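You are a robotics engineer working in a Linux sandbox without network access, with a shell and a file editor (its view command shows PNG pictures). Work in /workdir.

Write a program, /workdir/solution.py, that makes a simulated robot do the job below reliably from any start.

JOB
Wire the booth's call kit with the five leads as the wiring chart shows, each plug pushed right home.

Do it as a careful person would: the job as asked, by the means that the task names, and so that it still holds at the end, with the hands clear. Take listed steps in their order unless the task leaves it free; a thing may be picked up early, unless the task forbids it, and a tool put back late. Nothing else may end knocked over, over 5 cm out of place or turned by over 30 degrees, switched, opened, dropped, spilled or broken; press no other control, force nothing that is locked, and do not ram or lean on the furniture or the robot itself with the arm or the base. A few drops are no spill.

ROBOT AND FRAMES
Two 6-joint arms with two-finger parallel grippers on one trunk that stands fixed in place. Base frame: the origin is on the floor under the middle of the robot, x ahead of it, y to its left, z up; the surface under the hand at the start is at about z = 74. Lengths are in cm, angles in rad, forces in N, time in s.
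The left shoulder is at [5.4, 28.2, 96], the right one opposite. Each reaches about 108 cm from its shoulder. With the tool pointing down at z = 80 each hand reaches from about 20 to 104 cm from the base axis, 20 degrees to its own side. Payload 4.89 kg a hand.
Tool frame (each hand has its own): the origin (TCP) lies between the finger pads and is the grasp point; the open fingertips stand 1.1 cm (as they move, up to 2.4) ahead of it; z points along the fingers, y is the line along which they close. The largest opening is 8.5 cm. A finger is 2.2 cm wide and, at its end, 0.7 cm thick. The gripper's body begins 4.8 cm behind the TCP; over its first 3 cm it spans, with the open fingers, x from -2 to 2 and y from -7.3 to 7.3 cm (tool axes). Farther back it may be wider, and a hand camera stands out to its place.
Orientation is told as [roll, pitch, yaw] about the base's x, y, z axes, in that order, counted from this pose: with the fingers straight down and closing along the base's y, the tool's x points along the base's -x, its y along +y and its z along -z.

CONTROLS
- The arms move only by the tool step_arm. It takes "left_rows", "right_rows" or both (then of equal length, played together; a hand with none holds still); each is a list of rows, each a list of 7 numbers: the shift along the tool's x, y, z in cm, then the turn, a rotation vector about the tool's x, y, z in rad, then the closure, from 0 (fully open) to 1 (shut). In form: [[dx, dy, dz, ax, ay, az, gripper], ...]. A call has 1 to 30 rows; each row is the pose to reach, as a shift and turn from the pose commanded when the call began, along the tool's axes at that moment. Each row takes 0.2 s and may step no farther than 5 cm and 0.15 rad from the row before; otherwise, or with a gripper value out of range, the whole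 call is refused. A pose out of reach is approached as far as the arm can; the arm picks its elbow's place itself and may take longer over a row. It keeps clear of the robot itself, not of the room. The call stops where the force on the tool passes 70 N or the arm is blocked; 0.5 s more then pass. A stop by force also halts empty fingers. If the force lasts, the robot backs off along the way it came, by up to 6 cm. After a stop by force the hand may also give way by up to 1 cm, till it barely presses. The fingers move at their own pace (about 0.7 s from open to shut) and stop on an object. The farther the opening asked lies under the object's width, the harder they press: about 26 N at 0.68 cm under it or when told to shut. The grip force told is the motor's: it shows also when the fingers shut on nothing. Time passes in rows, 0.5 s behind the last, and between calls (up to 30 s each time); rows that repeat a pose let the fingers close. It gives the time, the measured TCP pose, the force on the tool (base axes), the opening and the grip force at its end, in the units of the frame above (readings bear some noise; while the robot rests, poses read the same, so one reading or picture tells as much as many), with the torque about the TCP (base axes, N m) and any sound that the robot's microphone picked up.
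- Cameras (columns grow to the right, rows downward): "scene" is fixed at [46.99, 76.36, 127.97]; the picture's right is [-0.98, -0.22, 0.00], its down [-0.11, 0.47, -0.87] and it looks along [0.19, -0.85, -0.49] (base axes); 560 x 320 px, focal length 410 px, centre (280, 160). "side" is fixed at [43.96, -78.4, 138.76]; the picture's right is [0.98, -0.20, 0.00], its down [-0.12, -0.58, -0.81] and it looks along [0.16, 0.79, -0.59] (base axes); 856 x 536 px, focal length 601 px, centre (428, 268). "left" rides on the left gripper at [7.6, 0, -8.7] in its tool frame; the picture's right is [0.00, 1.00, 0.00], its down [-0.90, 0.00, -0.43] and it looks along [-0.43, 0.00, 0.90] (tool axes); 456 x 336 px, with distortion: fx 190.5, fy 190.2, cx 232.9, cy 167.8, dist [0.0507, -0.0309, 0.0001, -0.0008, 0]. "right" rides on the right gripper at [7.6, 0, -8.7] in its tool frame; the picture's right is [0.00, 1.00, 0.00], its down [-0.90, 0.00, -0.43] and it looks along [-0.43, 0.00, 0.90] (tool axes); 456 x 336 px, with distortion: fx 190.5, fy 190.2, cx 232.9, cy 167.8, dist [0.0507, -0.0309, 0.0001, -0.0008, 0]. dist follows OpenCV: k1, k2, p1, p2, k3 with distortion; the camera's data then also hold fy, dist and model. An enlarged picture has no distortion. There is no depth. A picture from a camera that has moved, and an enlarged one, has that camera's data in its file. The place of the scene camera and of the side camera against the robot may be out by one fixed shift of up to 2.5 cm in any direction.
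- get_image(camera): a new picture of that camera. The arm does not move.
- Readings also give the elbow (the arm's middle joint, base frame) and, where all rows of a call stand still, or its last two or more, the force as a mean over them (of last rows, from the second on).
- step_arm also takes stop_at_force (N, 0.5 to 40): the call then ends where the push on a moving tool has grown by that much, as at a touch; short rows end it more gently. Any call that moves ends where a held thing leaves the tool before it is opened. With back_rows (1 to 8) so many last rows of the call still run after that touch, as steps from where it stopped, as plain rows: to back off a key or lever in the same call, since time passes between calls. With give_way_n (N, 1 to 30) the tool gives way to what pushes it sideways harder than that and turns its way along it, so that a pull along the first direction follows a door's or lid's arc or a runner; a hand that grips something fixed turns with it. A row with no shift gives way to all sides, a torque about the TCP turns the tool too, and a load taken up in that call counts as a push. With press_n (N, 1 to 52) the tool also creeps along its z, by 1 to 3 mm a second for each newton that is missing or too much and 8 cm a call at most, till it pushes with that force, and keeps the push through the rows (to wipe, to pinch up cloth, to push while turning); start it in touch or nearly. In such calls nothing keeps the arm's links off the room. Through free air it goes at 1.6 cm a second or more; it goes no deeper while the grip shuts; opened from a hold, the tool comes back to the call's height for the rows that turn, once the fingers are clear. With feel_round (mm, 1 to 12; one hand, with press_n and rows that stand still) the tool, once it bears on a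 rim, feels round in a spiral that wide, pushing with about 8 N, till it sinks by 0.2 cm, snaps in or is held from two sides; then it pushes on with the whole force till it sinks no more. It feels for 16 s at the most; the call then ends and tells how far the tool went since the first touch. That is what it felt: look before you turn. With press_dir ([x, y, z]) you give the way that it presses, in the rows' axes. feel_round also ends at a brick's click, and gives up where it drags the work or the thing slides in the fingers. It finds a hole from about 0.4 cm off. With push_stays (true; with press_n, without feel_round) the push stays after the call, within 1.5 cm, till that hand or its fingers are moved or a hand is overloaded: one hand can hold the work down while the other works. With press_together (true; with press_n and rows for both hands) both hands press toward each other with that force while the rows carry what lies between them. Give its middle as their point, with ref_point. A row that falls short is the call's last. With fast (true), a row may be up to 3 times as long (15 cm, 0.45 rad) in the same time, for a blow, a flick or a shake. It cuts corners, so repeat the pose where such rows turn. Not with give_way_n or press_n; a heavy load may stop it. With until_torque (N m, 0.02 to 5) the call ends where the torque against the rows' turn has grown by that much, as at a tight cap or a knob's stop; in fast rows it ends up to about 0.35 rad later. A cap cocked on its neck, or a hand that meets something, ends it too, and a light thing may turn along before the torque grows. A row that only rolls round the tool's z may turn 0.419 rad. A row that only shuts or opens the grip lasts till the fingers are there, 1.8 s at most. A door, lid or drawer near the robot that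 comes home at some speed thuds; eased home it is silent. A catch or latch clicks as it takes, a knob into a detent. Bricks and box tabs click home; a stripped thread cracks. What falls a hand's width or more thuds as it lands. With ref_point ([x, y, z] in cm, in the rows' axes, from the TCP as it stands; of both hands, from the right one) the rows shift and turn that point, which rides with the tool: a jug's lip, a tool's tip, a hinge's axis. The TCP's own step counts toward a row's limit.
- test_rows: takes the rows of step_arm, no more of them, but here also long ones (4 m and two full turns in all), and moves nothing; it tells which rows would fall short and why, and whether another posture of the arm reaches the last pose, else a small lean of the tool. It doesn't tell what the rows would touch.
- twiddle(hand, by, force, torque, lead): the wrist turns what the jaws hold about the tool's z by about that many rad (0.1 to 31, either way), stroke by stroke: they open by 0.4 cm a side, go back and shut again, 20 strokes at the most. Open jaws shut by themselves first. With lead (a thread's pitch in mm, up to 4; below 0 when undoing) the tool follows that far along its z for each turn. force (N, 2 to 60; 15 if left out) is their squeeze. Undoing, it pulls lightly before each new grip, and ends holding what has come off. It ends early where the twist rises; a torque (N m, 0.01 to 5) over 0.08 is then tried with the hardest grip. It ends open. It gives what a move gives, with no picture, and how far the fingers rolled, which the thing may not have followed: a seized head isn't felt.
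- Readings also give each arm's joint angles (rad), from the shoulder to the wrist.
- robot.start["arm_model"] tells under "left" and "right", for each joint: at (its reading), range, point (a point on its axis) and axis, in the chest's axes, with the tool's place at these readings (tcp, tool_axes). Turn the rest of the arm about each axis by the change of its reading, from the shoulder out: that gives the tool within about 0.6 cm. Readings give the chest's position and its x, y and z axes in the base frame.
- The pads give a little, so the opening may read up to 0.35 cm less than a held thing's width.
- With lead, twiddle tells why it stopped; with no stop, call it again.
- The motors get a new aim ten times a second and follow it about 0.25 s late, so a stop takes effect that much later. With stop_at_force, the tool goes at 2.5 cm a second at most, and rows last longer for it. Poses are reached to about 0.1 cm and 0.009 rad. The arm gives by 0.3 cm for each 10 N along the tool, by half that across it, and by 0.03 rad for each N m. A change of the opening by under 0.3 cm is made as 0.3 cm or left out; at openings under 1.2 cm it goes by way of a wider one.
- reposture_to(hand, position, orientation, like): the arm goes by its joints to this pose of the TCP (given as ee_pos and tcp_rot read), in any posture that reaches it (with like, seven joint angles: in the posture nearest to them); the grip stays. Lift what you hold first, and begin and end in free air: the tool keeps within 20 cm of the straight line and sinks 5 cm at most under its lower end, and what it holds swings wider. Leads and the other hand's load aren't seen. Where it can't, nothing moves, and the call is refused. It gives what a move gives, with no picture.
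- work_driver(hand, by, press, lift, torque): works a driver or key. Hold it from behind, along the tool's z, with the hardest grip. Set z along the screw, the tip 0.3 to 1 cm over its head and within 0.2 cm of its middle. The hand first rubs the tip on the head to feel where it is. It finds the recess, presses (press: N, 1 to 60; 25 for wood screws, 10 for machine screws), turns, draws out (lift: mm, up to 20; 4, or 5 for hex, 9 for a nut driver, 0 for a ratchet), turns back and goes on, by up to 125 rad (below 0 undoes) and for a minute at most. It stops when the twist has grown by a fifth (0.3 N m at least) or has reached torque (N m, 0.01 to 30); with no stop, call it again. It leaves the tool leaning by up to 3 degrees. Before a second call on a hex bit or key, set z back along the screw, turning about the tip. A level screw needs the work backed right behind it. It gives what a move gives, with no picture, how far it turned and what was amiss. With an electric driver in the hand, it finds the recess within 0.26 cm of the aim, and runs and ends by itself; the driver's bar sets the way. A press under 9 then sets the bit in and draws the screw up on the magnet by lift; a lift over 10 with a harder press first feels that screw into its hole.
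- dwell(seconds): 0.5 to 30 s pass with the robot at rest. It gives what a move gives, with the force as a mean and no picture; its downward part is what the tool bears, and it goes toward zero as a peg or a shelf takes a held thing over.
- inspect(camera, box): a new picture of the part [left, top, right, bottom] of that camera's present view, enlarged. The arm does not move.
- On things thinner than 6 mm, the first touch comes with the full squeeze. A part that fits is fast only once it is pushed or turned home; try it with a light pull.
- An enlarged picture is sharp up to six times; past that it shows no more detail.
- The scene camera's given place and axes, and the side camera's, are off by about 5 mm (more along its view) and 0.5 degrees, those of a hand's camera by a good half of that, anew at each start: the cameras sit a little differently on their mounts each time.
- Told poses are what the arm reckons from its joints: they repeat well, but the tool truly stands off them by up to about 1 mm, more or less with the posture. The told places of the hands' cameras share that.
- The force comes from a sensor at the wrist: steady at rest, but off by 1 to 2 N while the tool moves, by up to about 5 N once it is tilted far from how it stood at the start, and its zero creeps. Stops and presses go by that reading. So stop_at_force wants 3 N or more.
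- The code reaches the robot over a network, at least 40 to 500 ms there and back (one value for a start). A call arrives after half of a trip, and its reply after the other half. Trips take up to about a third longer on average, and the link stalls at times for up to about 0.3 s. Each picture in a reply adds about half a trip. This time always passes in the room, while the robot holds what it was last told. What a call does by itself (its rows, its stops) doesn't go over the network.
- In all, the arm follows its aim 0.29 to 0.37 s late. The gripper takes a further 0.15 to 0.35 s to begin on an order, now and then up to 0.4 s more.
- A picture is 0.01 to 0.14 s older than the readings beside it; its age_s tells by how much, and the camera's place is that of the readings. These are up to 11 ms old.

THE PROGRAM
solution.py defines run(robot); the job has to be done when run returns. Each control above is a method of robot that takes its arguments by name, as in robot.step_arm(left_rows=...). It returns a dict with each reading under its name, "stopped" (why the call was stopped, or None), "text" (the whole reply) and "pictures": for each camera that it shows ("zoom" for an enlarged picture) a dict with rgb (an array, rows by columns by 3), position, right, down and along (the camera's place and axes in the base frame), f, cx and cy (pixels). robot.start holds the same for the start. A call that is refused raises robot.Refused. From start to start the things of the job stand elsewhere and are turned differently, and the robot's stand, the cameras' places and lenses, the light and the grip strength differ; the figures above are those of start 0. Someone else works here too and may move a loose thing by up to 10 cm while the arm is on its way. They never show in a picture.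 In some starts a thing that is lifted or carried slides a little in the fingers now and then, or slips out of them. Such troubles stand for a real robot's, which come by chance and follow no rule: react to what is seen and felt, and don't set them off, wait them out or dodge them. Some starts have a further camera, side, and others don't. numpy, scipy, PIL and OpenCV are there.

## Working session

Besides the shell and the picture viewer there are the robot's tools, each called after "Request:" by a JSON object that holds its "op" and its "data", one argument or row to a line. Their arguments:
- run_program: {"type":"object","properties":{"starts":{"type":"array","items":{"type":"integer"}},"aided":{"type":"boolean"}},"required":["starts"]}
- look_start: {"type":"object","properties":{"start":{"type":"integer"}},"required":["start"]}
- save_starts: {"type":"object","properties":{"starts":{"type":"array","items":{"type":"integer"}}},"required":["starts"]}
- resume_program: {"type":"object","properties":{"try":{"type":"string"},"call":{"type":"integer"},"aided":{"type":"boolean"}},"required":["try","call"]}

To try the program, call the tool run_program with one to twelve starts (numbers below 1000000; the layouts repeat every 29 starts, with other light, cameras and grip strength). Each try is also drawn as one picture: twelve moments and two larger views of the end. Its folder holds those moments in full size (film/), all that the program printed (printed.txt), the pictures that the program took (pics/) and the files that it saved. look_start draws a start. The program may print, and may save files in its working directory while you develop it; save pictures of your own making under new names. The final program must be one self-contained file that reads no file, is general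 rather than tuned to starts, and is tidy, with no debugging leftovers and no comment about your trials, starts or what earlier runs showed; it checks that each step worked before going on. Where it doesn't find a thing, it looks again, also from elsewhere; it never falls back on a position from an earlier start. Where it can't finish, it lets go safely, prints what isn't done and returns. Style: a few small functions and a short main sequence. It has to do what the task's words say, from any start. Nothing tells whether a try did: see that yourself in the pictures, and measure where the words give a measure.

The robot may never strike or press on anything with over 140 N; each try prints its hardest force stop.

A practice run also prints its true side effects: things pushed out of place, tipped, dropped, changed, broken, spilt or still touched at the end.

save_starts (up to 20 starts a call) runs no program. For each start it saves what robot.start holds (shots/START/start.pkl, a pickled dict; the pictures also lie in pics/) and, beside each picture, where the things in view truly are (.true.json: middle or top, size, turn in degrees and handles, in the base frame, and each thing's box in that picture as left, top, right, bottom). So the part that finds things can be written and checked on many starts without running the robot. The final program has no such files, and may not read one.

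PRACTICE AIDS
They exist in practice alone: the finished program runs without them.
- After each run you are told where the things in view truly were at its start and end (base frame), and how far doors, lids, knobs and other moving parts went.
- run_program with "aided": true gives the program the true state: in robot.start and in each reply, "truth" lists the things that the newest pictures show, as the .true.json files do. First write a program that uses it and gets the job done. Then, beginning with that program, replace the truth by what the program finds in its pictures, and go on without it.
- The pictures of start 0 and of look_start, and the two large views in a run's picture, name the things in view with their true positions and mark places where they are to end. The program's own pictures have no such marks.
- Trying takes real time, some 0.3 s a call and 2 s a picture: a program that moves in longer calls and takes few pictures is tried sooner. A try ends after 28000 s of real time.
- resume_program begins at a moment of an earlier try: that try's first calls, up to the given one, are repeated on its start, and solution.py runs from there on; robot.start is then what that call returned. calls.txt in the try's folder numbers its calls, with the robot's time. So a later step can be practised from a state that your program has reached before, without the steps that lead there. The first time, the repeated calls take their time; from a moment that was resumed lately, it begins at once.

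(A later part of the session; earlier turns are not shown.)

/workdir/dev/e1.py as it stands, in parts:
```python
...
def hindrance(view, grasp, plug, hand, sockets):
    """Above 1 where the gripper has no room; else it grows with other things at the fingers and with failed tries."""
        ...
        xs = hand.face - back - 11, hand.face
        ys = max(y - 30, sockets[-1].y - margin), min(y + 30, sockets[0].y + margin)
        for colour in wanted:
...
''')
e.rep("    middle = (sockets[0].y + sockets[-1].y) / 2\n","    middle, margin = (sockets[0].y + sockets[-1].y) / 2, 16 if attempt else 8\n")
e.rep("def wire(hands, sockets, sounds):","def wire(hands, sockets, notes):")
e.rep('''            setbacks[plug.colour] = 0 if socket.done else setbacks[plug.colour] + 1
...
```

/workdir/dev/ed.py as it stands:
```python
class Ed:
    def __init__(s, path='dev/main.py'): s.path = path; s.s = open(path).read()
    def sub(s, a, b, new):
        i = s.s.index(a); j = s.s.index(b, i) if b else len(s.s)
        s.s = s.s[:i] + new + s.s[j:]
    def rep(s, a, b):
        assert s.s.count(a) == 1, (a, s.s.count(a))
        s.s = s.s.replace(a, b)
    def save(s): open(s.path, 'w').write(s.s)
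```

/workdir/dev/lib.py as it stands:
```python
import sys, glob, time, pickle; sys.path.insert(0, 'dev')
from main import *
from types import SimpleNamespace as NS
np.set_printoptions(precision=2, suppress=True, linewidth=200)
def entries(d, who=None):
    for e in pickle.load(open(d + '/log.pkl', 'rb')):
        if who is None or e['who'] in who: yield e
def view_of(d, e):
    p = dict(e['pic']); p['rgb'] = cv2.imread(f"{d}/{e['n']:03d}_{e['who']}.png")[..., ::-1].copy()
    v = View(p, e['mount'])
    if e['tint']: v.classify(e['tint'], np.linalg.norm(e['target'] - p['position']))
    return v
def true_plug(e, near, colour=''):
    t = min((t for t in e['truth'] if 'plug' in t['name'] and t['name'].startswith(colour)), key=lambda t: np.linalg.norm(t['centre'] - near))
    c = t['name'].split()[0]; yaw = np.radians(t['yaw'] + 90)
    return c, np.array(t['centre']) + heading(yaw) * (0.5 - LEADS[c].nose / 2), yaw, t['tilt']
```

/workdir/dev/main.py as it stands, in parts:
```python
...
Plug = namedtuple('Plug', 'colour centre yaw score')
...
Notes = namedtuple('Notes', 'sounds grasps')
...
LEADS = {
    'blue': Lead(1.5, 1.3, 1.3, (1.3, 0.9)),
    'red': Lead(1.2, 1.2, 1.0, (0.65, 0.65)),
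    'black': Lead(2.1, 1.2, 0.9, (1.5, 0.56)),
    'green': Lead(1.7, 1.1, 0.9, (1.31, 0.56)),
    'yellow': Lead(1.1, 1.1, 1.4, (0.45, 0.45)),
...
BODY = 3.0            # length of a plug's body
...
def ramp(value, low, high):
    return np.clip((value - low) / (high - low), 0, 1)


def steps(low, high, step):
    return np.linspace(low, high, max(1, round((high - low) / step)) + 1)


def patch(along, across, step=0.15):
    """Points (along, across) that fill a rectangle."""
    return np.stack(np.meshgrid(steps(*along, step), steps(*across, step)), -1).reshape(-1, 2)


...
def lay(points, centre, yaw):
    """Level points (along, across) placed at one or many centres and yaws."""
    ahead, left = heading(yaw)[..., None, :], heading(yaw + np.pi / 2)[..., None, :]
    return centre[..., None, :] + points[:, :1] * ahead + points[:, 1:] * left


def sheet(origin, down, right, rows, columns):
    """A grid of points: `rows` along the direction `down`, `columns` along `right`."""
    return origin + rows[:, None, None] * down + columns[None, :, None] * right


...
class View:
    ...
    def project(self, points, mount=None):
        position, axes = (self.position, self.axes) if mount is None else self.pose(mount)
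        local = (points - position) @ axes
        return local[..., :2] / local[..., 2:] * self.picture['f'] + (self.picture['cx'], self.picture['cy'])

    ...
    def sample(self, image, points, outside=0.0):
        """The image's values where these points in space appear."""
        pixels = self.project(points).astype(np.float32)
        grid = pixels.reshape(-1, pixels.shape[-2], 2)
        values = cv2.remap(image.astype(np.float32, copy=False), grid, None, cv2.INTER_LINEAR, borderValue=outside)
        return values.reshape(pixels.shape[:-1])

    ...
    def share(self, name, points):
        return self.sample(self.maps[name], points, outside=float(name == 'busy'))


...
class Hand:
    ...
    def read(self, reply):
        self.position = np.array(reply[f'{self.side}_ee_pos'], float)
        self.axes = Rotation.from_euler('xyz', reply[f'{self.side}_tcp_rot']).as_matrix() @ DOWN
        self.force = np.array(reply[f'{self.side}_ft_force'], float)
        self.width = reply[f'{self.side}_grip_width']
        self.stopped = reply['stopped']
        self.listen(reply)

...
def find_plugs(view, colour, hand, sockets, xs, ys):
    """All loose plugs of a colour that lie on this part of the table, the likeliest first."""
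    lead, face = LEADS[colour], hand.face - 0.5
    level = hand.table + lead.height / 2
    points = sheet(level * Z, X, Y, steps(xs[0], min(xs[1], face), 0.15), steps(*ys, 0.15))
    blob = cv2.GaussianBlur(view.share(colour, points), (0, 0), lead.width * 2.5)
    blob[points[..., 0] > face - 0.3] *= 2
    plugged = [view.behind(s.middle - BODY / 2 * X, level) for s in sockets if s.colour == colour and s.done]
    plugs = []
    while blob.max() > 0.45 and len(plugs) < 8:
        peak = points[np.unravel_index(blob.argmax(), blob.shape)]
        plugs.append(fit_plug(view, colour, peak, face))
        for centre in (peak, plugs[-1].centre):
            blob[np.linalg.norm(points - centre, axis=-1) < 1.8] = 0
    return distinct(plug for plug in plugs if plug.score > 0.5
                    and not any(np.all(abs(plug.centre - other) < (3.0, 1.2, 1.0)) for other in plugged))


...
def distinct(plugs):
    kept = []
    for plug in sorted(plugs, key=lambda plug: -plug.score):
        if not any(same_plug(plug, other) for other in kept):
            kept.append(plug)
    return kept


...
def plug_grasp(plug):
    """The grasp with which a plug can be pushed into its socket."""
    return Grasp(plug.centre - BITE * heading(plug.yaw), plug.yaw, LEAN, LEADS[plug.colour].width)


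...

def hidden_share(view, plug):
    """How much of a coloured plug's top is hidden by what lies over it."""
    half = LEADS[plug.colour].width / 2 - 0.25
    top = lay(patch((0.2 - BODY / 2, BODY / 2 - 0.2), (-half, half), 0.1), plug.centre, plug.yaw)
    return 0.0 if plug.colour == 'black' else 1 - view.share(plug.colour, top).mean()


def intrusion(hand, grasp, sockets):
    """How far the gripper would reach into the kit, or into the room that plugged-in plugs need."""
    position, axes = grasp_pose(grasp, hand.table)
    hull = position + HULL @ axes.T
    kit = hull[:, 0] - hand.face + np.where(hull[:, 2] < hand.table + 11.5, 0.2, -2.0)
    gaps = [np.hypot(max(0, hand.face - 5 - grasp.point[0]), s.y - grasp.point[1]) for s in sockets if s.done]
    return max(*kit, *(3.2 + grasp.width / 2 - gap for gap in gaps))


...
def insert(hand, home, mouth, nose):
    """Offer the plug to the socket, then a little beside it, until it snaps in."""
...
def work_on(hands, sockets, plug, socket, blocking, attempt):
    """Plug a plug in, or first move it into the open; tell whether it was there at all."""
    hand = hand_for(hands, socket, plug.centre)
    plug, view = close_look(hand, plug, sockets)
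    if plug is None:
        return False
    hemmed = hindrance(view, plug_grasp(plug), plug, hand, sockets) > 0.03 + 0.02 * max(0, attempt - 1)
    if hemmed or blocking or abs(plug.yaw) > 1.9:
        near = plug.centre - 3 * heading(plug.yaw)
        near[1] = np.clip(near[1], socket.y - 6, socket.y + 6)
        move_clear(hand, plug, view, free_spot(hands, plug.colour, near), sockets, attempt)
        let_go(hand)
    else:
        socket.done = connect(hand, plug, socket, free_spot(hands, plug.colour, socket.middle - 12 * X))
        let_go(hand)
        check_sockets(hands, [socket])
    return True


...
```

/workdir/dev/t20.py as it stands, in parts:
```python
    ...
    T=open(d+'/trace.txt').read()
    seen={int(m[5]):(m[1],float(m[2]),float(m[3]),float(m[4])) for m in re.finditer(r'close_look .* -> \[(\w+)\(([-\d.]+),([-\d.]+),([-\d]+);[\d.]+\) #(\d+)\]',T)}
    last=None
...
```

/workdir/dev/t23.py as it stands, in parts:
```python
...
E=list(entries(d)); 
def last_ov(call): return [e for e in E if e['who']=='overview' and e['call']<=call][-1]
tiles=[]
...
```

View /workdir/v/m.png

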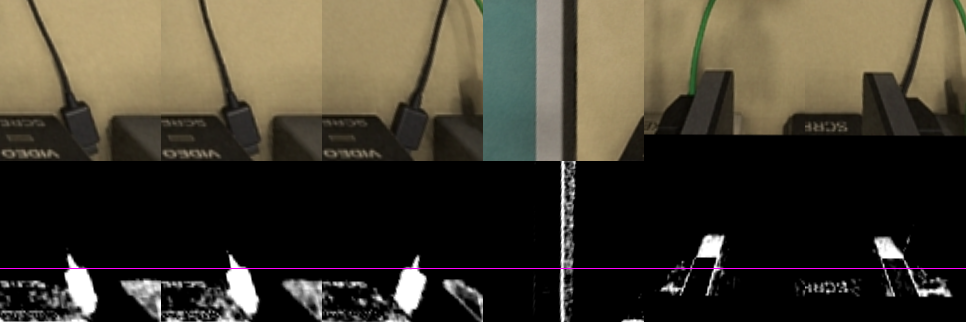

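```bash
cd /workdir; cat > dev/t24.py <<'E'
from lib import *
rows=[]
for d in sorted(glob.glob('runs/01[234]_*')):
    E=list(entries(d,('overview',)))
    def darkmap(e):
        v=view_of(d,e); grey=v.light.mean(2); dist=np.linalg.norm(e['target']-v.picture['position'])
        size=int(1.0*v.picture['f']/dist)|1
        dark=cv2.morphologyEx(grey,cv2.MORPH_CLOSE,np.ones((size,size)))-grey
        return v,dark
    # black cable: 2..4 cm behind the true black plugs in the first overviews
    cab=[]
    for e in E[:2]:
        v,dark=darkmap(e)
        for t in e['truth']:
            if t['name']=='black plug':
                c,ctr,yaw,_=true_plug(e,np.array(t['centre']),'black')
                P=lay(patch((-5,-3.6),(-0.6,0.6),0.1),ctr-0.3*Z,np.array(yaw)).reshape(13,-1,3)
                px=v.project(ctr)
                if 20<px[0]<430 and 40<px[1]<320: cab.append(np.median(v.sample(dark,P).max(0)))
    # shadows: in front of the yellow sockets late in the run
    e=E[-1]; v,dark=darkmap(e)
    ys=[t['centre'][1] for t in e['truth'] if t['name']=='yellow plug']
    col=cv2.dilate(np.max([v.maps[k] for k in ('red','green','blue','yellow')],0),np.ones((5,5)))
    P=sheet(74*Z,X,Y,steps(e['face']-14,e['face']-2,0.1),steps(min(ys)-3,min(ys)+13,0.1))
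    sh=np.percentile(v.sample(dark*(col<0.1),P),99.5)
    rows.append((d[-11:],np.min(cab) if cab else np.nan,sh))
for r in sorted(rows,key=lambda r:r[1]): print(f'{r[0]} {r[1]:.2f} {r[2]:.2f}',end=' | ')
E
python dev/t24.py; grep -hE "close_look .* black\(6[67]\.[0-9]+,-[67]" runs/011_start5/trace.txt runs/012_start63/trace.txt | cut -c1-120
```

```text
012_start67 0.16 0.07 | 014_start90 0.71 0.08 | 012_start13 0.80 0.06 | 012_start18 0.80 0.07 | 012_start14 0.87 0.07 | 013_start21 0.88 0.08 | 014_start14 0.89 0.06 | 014_start25 0.89 0.08 | 013_start26 0.90 0.11 | 012_start10 0.91 0.07 | 013_start60 0.91 0.05 | 013_start24 0.92 0.08 | 014_start24 0.93 0.08 | 014_start91 0.93 0.10 | 013_start25 0.95 0.08 | 014_start99 0.99 0.07 | 014_start27 1.00 0.05 | 014_start93 1.00 0.04 | 012_start15 1.00 0.11 | 013_start58 1.00 0.05 | 013_start27 1.03 0.06 | 013_start22 1.05 0.06 | 012_start17 1.05 0.04 | 012_start16 1.06 0.11 | 013_start20 1.06 0.04 | 014_start22 1.06 0.07 | 012_start12 1.06 0.06 | 014_start88 1.07 0.03 | 013_start28 1.13 0.06 | 012_start65 1.14 0.03 | 014_start95 1.15 0.06 | 012_start11 1.15 0.06 | 012_start63 1.17 0.12 | 013_start23 1.18 0.04 | 014_start63 1.18 0.12 | 013_start19 1.20 0.05 | [299 550s] close_look right black(67.65,-6.45,21;0.50)  -> [black(67.36,-6.86,10;0.58) #71]
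```

```bash
cd /workdir; cat dev/t12.py; nproc
```

```text
from lib import *
import re
# replay the finder on logged top views against the truth
def scene(d, e):
    txt = open(d + '/trace.txt').read()
    ysw = round((float(re.search(r'survey left .*\[(\S+)', txt)[1]) - 24) / 5) * 5 + 24
    socks = [Socket(*c) for c in CHART]
    for s in socks:
        s.place['left'] = np.array([e['face'], ysw + s.offset, e['table'] + 4])
    last = [t for x in entries(d) if x['n'] <= e['n'] and x['n'] > e['n'] - 2 for t in x['truth'] or []]
    for s in socks: s.done = any('plug' in t['name'] and t['centre'][2] > 77 and abs(t['centre'][1] - s.y) < .5 for t in last)
    return socks, NS(face=e['face'], table=e['table'])
if __name__ == '__main__':
  for d in sys.argv[2:]:
    for k, e in enumerate(entries(d, ['overview'])):
        if k // 2 % int(sys.argv[1]) or k > 34: continue
        v = view_of(d, e); socks, h = scene(d, e); y = e['pic']['position'][1]; out = []
        ys = max(y - 30, socks[-1].y - 8), min(y + 30, socks[0].y + 8); t0 = time.time()
        for c in {s.colour for s in socks if not s.done}:
            found = find_plugs(v, c, h, socks, (h.face - 31, h.face), ys)
            T = [t for t in e['truth'] if t['name'] == c + ' plug' and t['centre'][2] < 76]
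            for p in found:
                if not any(np.linalg.norm(t['centre'] - p.centre) < 1.3 and abs(wrap(np.radians(t['yaw'] + 90) - p.yaw)) < .3 for t in T):
                    out.append(f'FALSE {c}{p.centre[:2] - (h.face, 0)} {np.degrees(p.yaw):.0f} {p.score:.2f}')
            for t in T:
                u = v.project(np.array([t['centre']]))[0]
                if 15 < u[0] < 440 and 10 < u[1] < 324 and ys[0] + 1 < t['centre'][1] < ys[1] - 1 and not any(np.linalg.norm(t['centre'] - p.centre) < 1.3 for p in found):
                    out.append(f"MISS {c}{np.array(t['centre'][:2]) - (h.face, 0)}")
        if out: print(d[-7:], e['n'], *out, f'{time.time() - t0:.1f}s')
2
```

```bash
cd /workdir; R="$(ls -d runs/014_* runs/012_start63 runs/011_start5 runs/013_start2[0-8])"; (timeout 560 python dev/t12.py 3 $R > v/before.txt 2>&1 &) ; sleep 5; python - <<'E'
import sys; sys.path.insert(0,'dev')
from ed import Ed
e=Ed()
e.rep('''        grey = self.light.mean(2)
        size = int(3.5 * self.picture['f'] / distance) | 1
        dark = cv2.morphologyEx(grey, cv2.MORPH_CLOSE, np.ones((size, size))) - grey
''','''        dark, line = (self.darkness(width * self.picture['f'] / distance) for width in (3.5, 1.0))
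''')
e.rep('''        maps['black'] = ramp(blue, 0.08, 0.17) * ramp(dark, 0.1, 0.25) * (1 - coloured)
''','''        black = np.maximum(ramp(blue, 0.08, 0.17) * ramp(dark, 0.1, 0.25), ramp(line, 0.45, 0.7))
        maps['black'] = black * (1 - coloured)
''')
e.rep('''    def classify(self''','''    def darkness(self, width):
        """How much darker than their surroundings things up to this many pixels wide are."""
        size = int(width) | 1
        return cv2.morphologyEx(self.light.mean(2), cv2.MORPH_BLACKHAT, np.ones((size, size)))

    def classify(self''')
e.rep("(half + 0.3, half + 1.15)","(half + 0.3, half + 1.35)")
e.save()
E
timeout 550 python dev/t12.py 3 $R > v/after.txt 2>&1; sleep 3; echo BEFORE; cut -c1-150 v/before.txt; echo AFTER; cut -c1-150 v/after.txt
```

```text
BEFORE
_start5 68 MISS black[ 0.6 -7. ] 1.7s
_start5 81 MISS black[ 0.6 -7. ] 0.7s
start63 27 MISS black[ 0.53 -7.  ] 1.7s
start63 42 MISS black[ 0.53 -7.  ] 2.0s
start63 55 MISS black[ 0.33 -6.9 ] 0.9s
start22 28 FALSE black[-15.99 -56.06] -174 0.52 2.0s
start22 43 FALSE black[  0.99 -56.36] -3 0.59 FALSE black[-15.58 -56.11] -177 0.51 1.9s
start23 56 FALSE yellow[-11.83 -14.04] -52 0.52 2.0s
start23 69 FALSE yellow[-12.63 -10.23] 119 0.53 1.1s
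start24 28 FALSE yellow[-12.47 -51.03] 14 0.66 2.1s
start27 112 FALSE black[-6.55 -7.36] -142 0.71 0.4s
start28 71 FALSE yellow[-14.77 -24.81] 151 0.53 1.5s
start28 81 FALSE green[-26.04  -1.23] -112 0.72 0.2s
start24 28 FALSE yellow[-12.57 -51.08] 14 0.65 2.1s
start27 69 FALSE blue[-10.35  -7.32] 136 0.62 1.0s
start63 27 MISS black[ 0.51 -7.  ] 1.9s
start63 42 MISS black[ 0.51 -7.  ] 1.3s
start63 57 MISS black[ 0.51 -7.  ] 1.0s
start63 72 MISS black[ 0.61 -6.5 ] 0.2s
start93 28 FALSE black[  1.06 -51.07] 2 0.72 1.3s
start99 26 FALSE yellow[-15.76 -35.32] -141 0.53 2.0s
AFTER
start20 27 FALSE black[  0.7  -41.23] 1 0.65 2.4s
start20 42 FALSE black[  1.15 -41.17] 2 0.66 1.7s
start20 57 FALSE black[  0.67 -41.11] 5 0.64 1.3s
start20 70 FALSE black[  1.15 -41.16] -1 0.65 1.5s
start22 28 FALSE black[  1.14 -55.8 ] -1 0.62 FALSE black[ -1.03 -55.88] 1 0.55 FALSE black[-15.89 -56.06] -174 0.52 3.2s
start22 43 FALSE black[  0.28 -55.92] -4 0.62 FALSE black[ -2.43 -55.86] 3 0.53 FALSE black[-15.55 -56.11] -177 0.50 2.1s
start23 26 FALSE black[  0.25 -36.29] 1 0.63 2.3s
start23 41 FALSE black[  0.19 -36.18] 4 0.63 2.0s
start23 56 FALSE black[ -0.6  -36.25] 2 0.63 FALSE yellow[-11.83 -14.04] -52 0.52 2.8s
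start23 69 FALSE black[  0.88 -36.23] 4 0.63 FALSE yellow[-12.63 -10.23] 119 0.53 1.3s
start24 28 FALSE yellow[-12.47 -51.03] 14 0.66 FALSE black[  0.21 -51.25] 5 0.57 2.3s
start24 83 FALSE black[  1.1  -50.96] 10 0.63 1.4s
start24 96 FALSE black[  1.1  -50.99] 7 0.63 0.6s
start26 26 FALSE black[0.85 0.24] 39 0.55 2.4s
start26 27 FALSE black[  1.15 -41.2 ] -2 0.66 2.7s
start26 42 FALSE black[  1.12 -41.02] 3 0.67 2.4s
start26 57 FALSE black[ -0.76 -41.44] -4 0.56 1.7s
start27 28 FALSE black[  1.15 -56.07] -1 0.61 2.0s
start27 43 FALSE black[  0.85 -56.08] 7 0.59 1.9s
start27 58 FALSE black[  0.91 -56.22] -6 0.61 1.2s
start27 91 FALSE black[  1.17 -56.22] -6 0.65 1.6s
start27 102 FALSE black[ -0.63 -56.37] 3 0.56 1.4s
start27 113 FALSE black[  0.37 -56.1 ] 5 0.57 1.5s
start28 28 FALSE black[  1.08 -46.37] -0 0.67 1.4s
start28 43 FALSE black[  0.69 -46.3 ] 1 0.65 1.7s
start28 71 FALSE yellow[-14.77 -24.81] 151 0.53 1.1s
start28 81 FALSE green[-26.04  -1.23] -112 0.72 0.2s
start22 28 FALSE black[  1.16 -55.97] -1 0.67 1.2s
start22 43 FALSE black[  1.03 -56.37] -11 0.64 1.7s
start24 28 FALSE yellow[-12.57 -51.08] 14 0.65 2.0s
start27 28 FALSE black[ -0.36 -56.45] 2 0.56 2.1s
start27 43 FALSE black[  1.11 -55.86] 8 0.64 1.6s
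start27 58 FALSE black[  0.26 -56.29] 5 0.58 1.2s
start27 69 FALSE blue[-10.35  -7.32] 136 0.62 1.0s
start27 82 FALSE black[ -0.28 -56.36] 4 0.57 0.4s
start63 80 FALSE black[ -0.45 -46.3 ] -0 0.64 0.2s
start90 28 FALSE black[  1.15 -51.12] -0 0.61 1.5s
start90 43 FALSE black[  1.17 -51.25] -5 0.65 1.4s
start91 28 FALSE black[ -0.22 -51.34] 3 0.56 2.2s
start91 43 FALSE black[ -0.21 -51.39] 2 0.56 2.0s
start93 28 FALSE black[  1.15 -51.  ] 0 0.68 1.4s
start93 42 FALSE black[-10.64  -9.22] 179 0.68 1.5s
start93 43 FALSE black[  1.09 -51.17] -6 0.67 1.3s
start93 58 FALSE black[  1.14 -51.02] -1 0.68 1.6s
start93 71 FALSE black[  1.12 -51.01] -1 0.69 1.2s
start99 26 FALSE yellow[-15.76 -35.32] -141 0.53 2.9s
```

```bash
cd /workdir; python - <<'E'
import sys; sys.path.insert(0,'dev')
from ed import Ed
e=Ed()
e.rep("    middle, margin = (sockets[0].y + sockets[-1].y) / 2, 16 if attempt else 8\n","    middle = (sockets[0].y + sockets[-1].y) / 2\n")
e.rep("ys = max(y - 30, sockets[-1].y - margin), min(y + 30, sockets[0].y + margin)","ys = max(y - 30, sockets[-1].y - 7), min(y + 30, sockets[0].y + 12)")
e.rep("    return distinct(plug for plug in plugs if plug.score > 0.5\n","    return distinct(plug for plug in plugs if plug.score > 0.5 and ys[0] < plug.centre[1] < ys[1]\n")
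e.save()
e=Ed('dev/t12.py'); e.rep("socks[-1].y - 8), min(y + 30, socks[0].y + 8)","socks[-1].y - 7), min(y + 30, socks[0].y + 12)"); e.save()
E
(timeout 560 python dev/t12.py 2 runs/014_* runs/011_start5 > v/a1.txt 2>&1 &); timeout 560 python dev/t12.py 3 runs/012_* runs/013_start2[0-8] > v/a2.txt 2>&1; sleep 20; cut -c1-150 v/a1.txt v/a2.txt; pgrep -f t12.py
```

```text
start22 37 MISS red[-12.13  13.4 ] 1.7s
start63 105 FALSE black[  1.08 -21.75] 5 0.67 FALSE black[1.14 7.59] -0 0.63 FALSE black[ -0.   -24.86] -43 0.61 FALSE black[ 0.18 -3.99] 44 0.60 FALS
start93 67 FALSE black[-9.86 -9.19] -12 0.68 0.5s
start99 46 FALSE blue[-15.51  11.26] 158 0.58 1.3s
start10 40 FALSE red[-12.05  24.1 ] -35 0.55 1.3s
start12 77 FALSE red[-13.12  40.13] 94 0.54 1.6s
start15 73 FALSE yellow[-22.25 -54.83] 172 0.51 0.8s
start17 58 FALSE yellow[-12.01 -34.04] 144 0.53 1.2s
start23 56 FALSE yellow[-12.07 -13.82] 142 0.53 1.9s
start23 69 FALSE yellow[-12.67 -10.21] 119 0.53 1.0s
start26 26 FALSE black[0.83 0.25] 39 0.55 2.4s
start26 41 FALSE black[0.68 0.35] 44 0.56 2.2s
start28 71 FALSE yellow[-14.76 -24.82] 151 0.53 1.5s
start28 81 FALSE green[-26.04  -1.23] -111 0.72 0.2s
```

```bash
cd /workdir; python - <<'E'
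import sys; sys.path.insert(0,'dev')
from ed import Ed
e=Ed()
e.rep("((20, 24, 45), (14, 32, 34), (24, 14, 34), (32, 24, 44))","((20, 24, 45), (14, 32, 34), (20, 14, 36), (28, 24, 46))")
e.save()
E
cat > dev/t25.py <<'E'
from lib import *
import re
old=[];tiles=[]
for d in sorted(glob.glob('runs/01[234]_*')):
    T=open(d+'/trace.txt').read()
    seen={int(m[5]):(m[1],float(m[2]),float(m[3]),float(m[4])) for m in re.finditer(r'close_look .* -> \[(\w+)\(([-\d.]+),([-\d.]+),([-\d]+);[\d.]+\) #(\d+)\]',T)}
    hs={int(m[1]):float(m[2]) for m in re.finditer(r'hindrance #(\d+) .* -> ([\d.]+)',T)}
    for e in entries(d,('close_look',)):
        if e['n'] not in seen or e['n'] not in hs or hs[e['n']]>0.03 or (d.endswith('013_start25') and e['n']>70): continue
        c,x,y,yaw=seen[e['n']]
        v=view_of(d,e); p=Plug(c,np.array([x,y,e['table']+LEADS[c].height/2]),np.array(np.radians(yaw)),1)
        h=hindrance(v,plug_grasp(p),p,NS(face=200,table=e['table'],notes=Notes(None,[])),[])
        old.append(h)
        if h>0.03:
            u,w=map(int,v.project(p.centre)); im=cv2.copyMakeBorder(v.picture['rgb'][...,::-1],60,60,60,60,0)[w:w+120,u:u+120].copy()
            cv2.putText(im,f"{hs[e['n']]:.3f}>{h:.3f}",(1,11),0,0.38,(255,255,255)); cv2.putText(im,f"{d[5:8]}{d[-2:]} {e['n']}",(1,116),0,0.38,(255,255,255)); tiles.append(im)
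print(len(old),len(tiles),np.percentile(old,[50,75,90]))
tiles=tiles[:32]; tiles+=[tiles[0]*0]*(-len(tiles)%8)
cv2.imwrite('v/m.png',np.vstack([np.hstack(tiles[i:i+8]) for i in range(0,len(tiles),8)]))
E
python dev/t25.py
```

```text
382 19 [0. 0. 0.]
```

View /workdir/v/m.png

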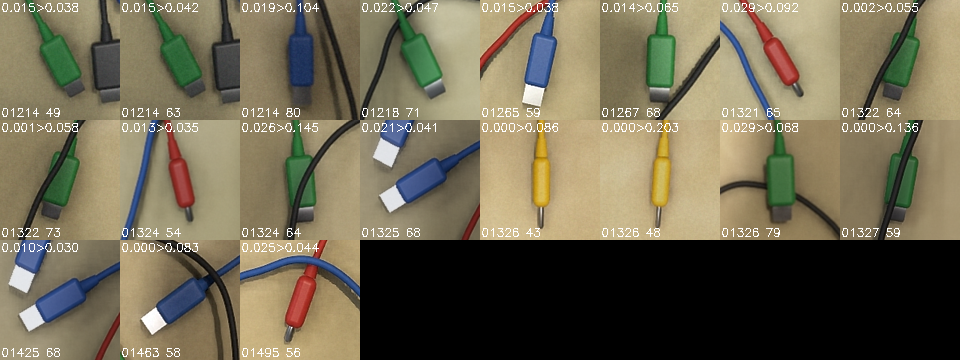

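```bash
cd /workdir; python - <<'E'
import sys; sys.path.insert(0,'dev')
from ed import Ed
e=Ed()
e.sub('def hidden_share(','def intrusion','''def hidden_share(view, plug):
    """How much of a coloured plug's top is hidden by something dark that lies over it."""
    half = LEADS[plug.colour].width / 2 - 0.25
    top = lay(patch((0.2 - BODY / 2, BODY / 2 - 0.2), (-half, half), 0.1), plug.centre, plug.yaw)
    grey = view.sample(view.light.mean(2), top)
    hidden = (1 - view.share(plug.colour, top)) * (grey < np.percentile(grey, 80) - 0.3)
    return 0.0 if plug.colour == 'black' else hidden.mean()


''')
e.rep('''    hemmed = hindrance(view, plug_grasp(plug), plug, hand, sockets) > 0.03 + 0.02 * max(0, attempt - 1)
''','''    tolerance = 0.03 * (min(attempt, 15) if attempt % 2 else 1)
    hemmed = hindrance(view, plug_grasp(plug), plug, hand, sockets) > tolerance
''')
e.save()
E
python dev/t25.py; cp dev/main.py dev/main_v5.py; cat dev/main.py dev/wrap.py > solution.py
```

```text
382 17 [0. 0. 0.]
```

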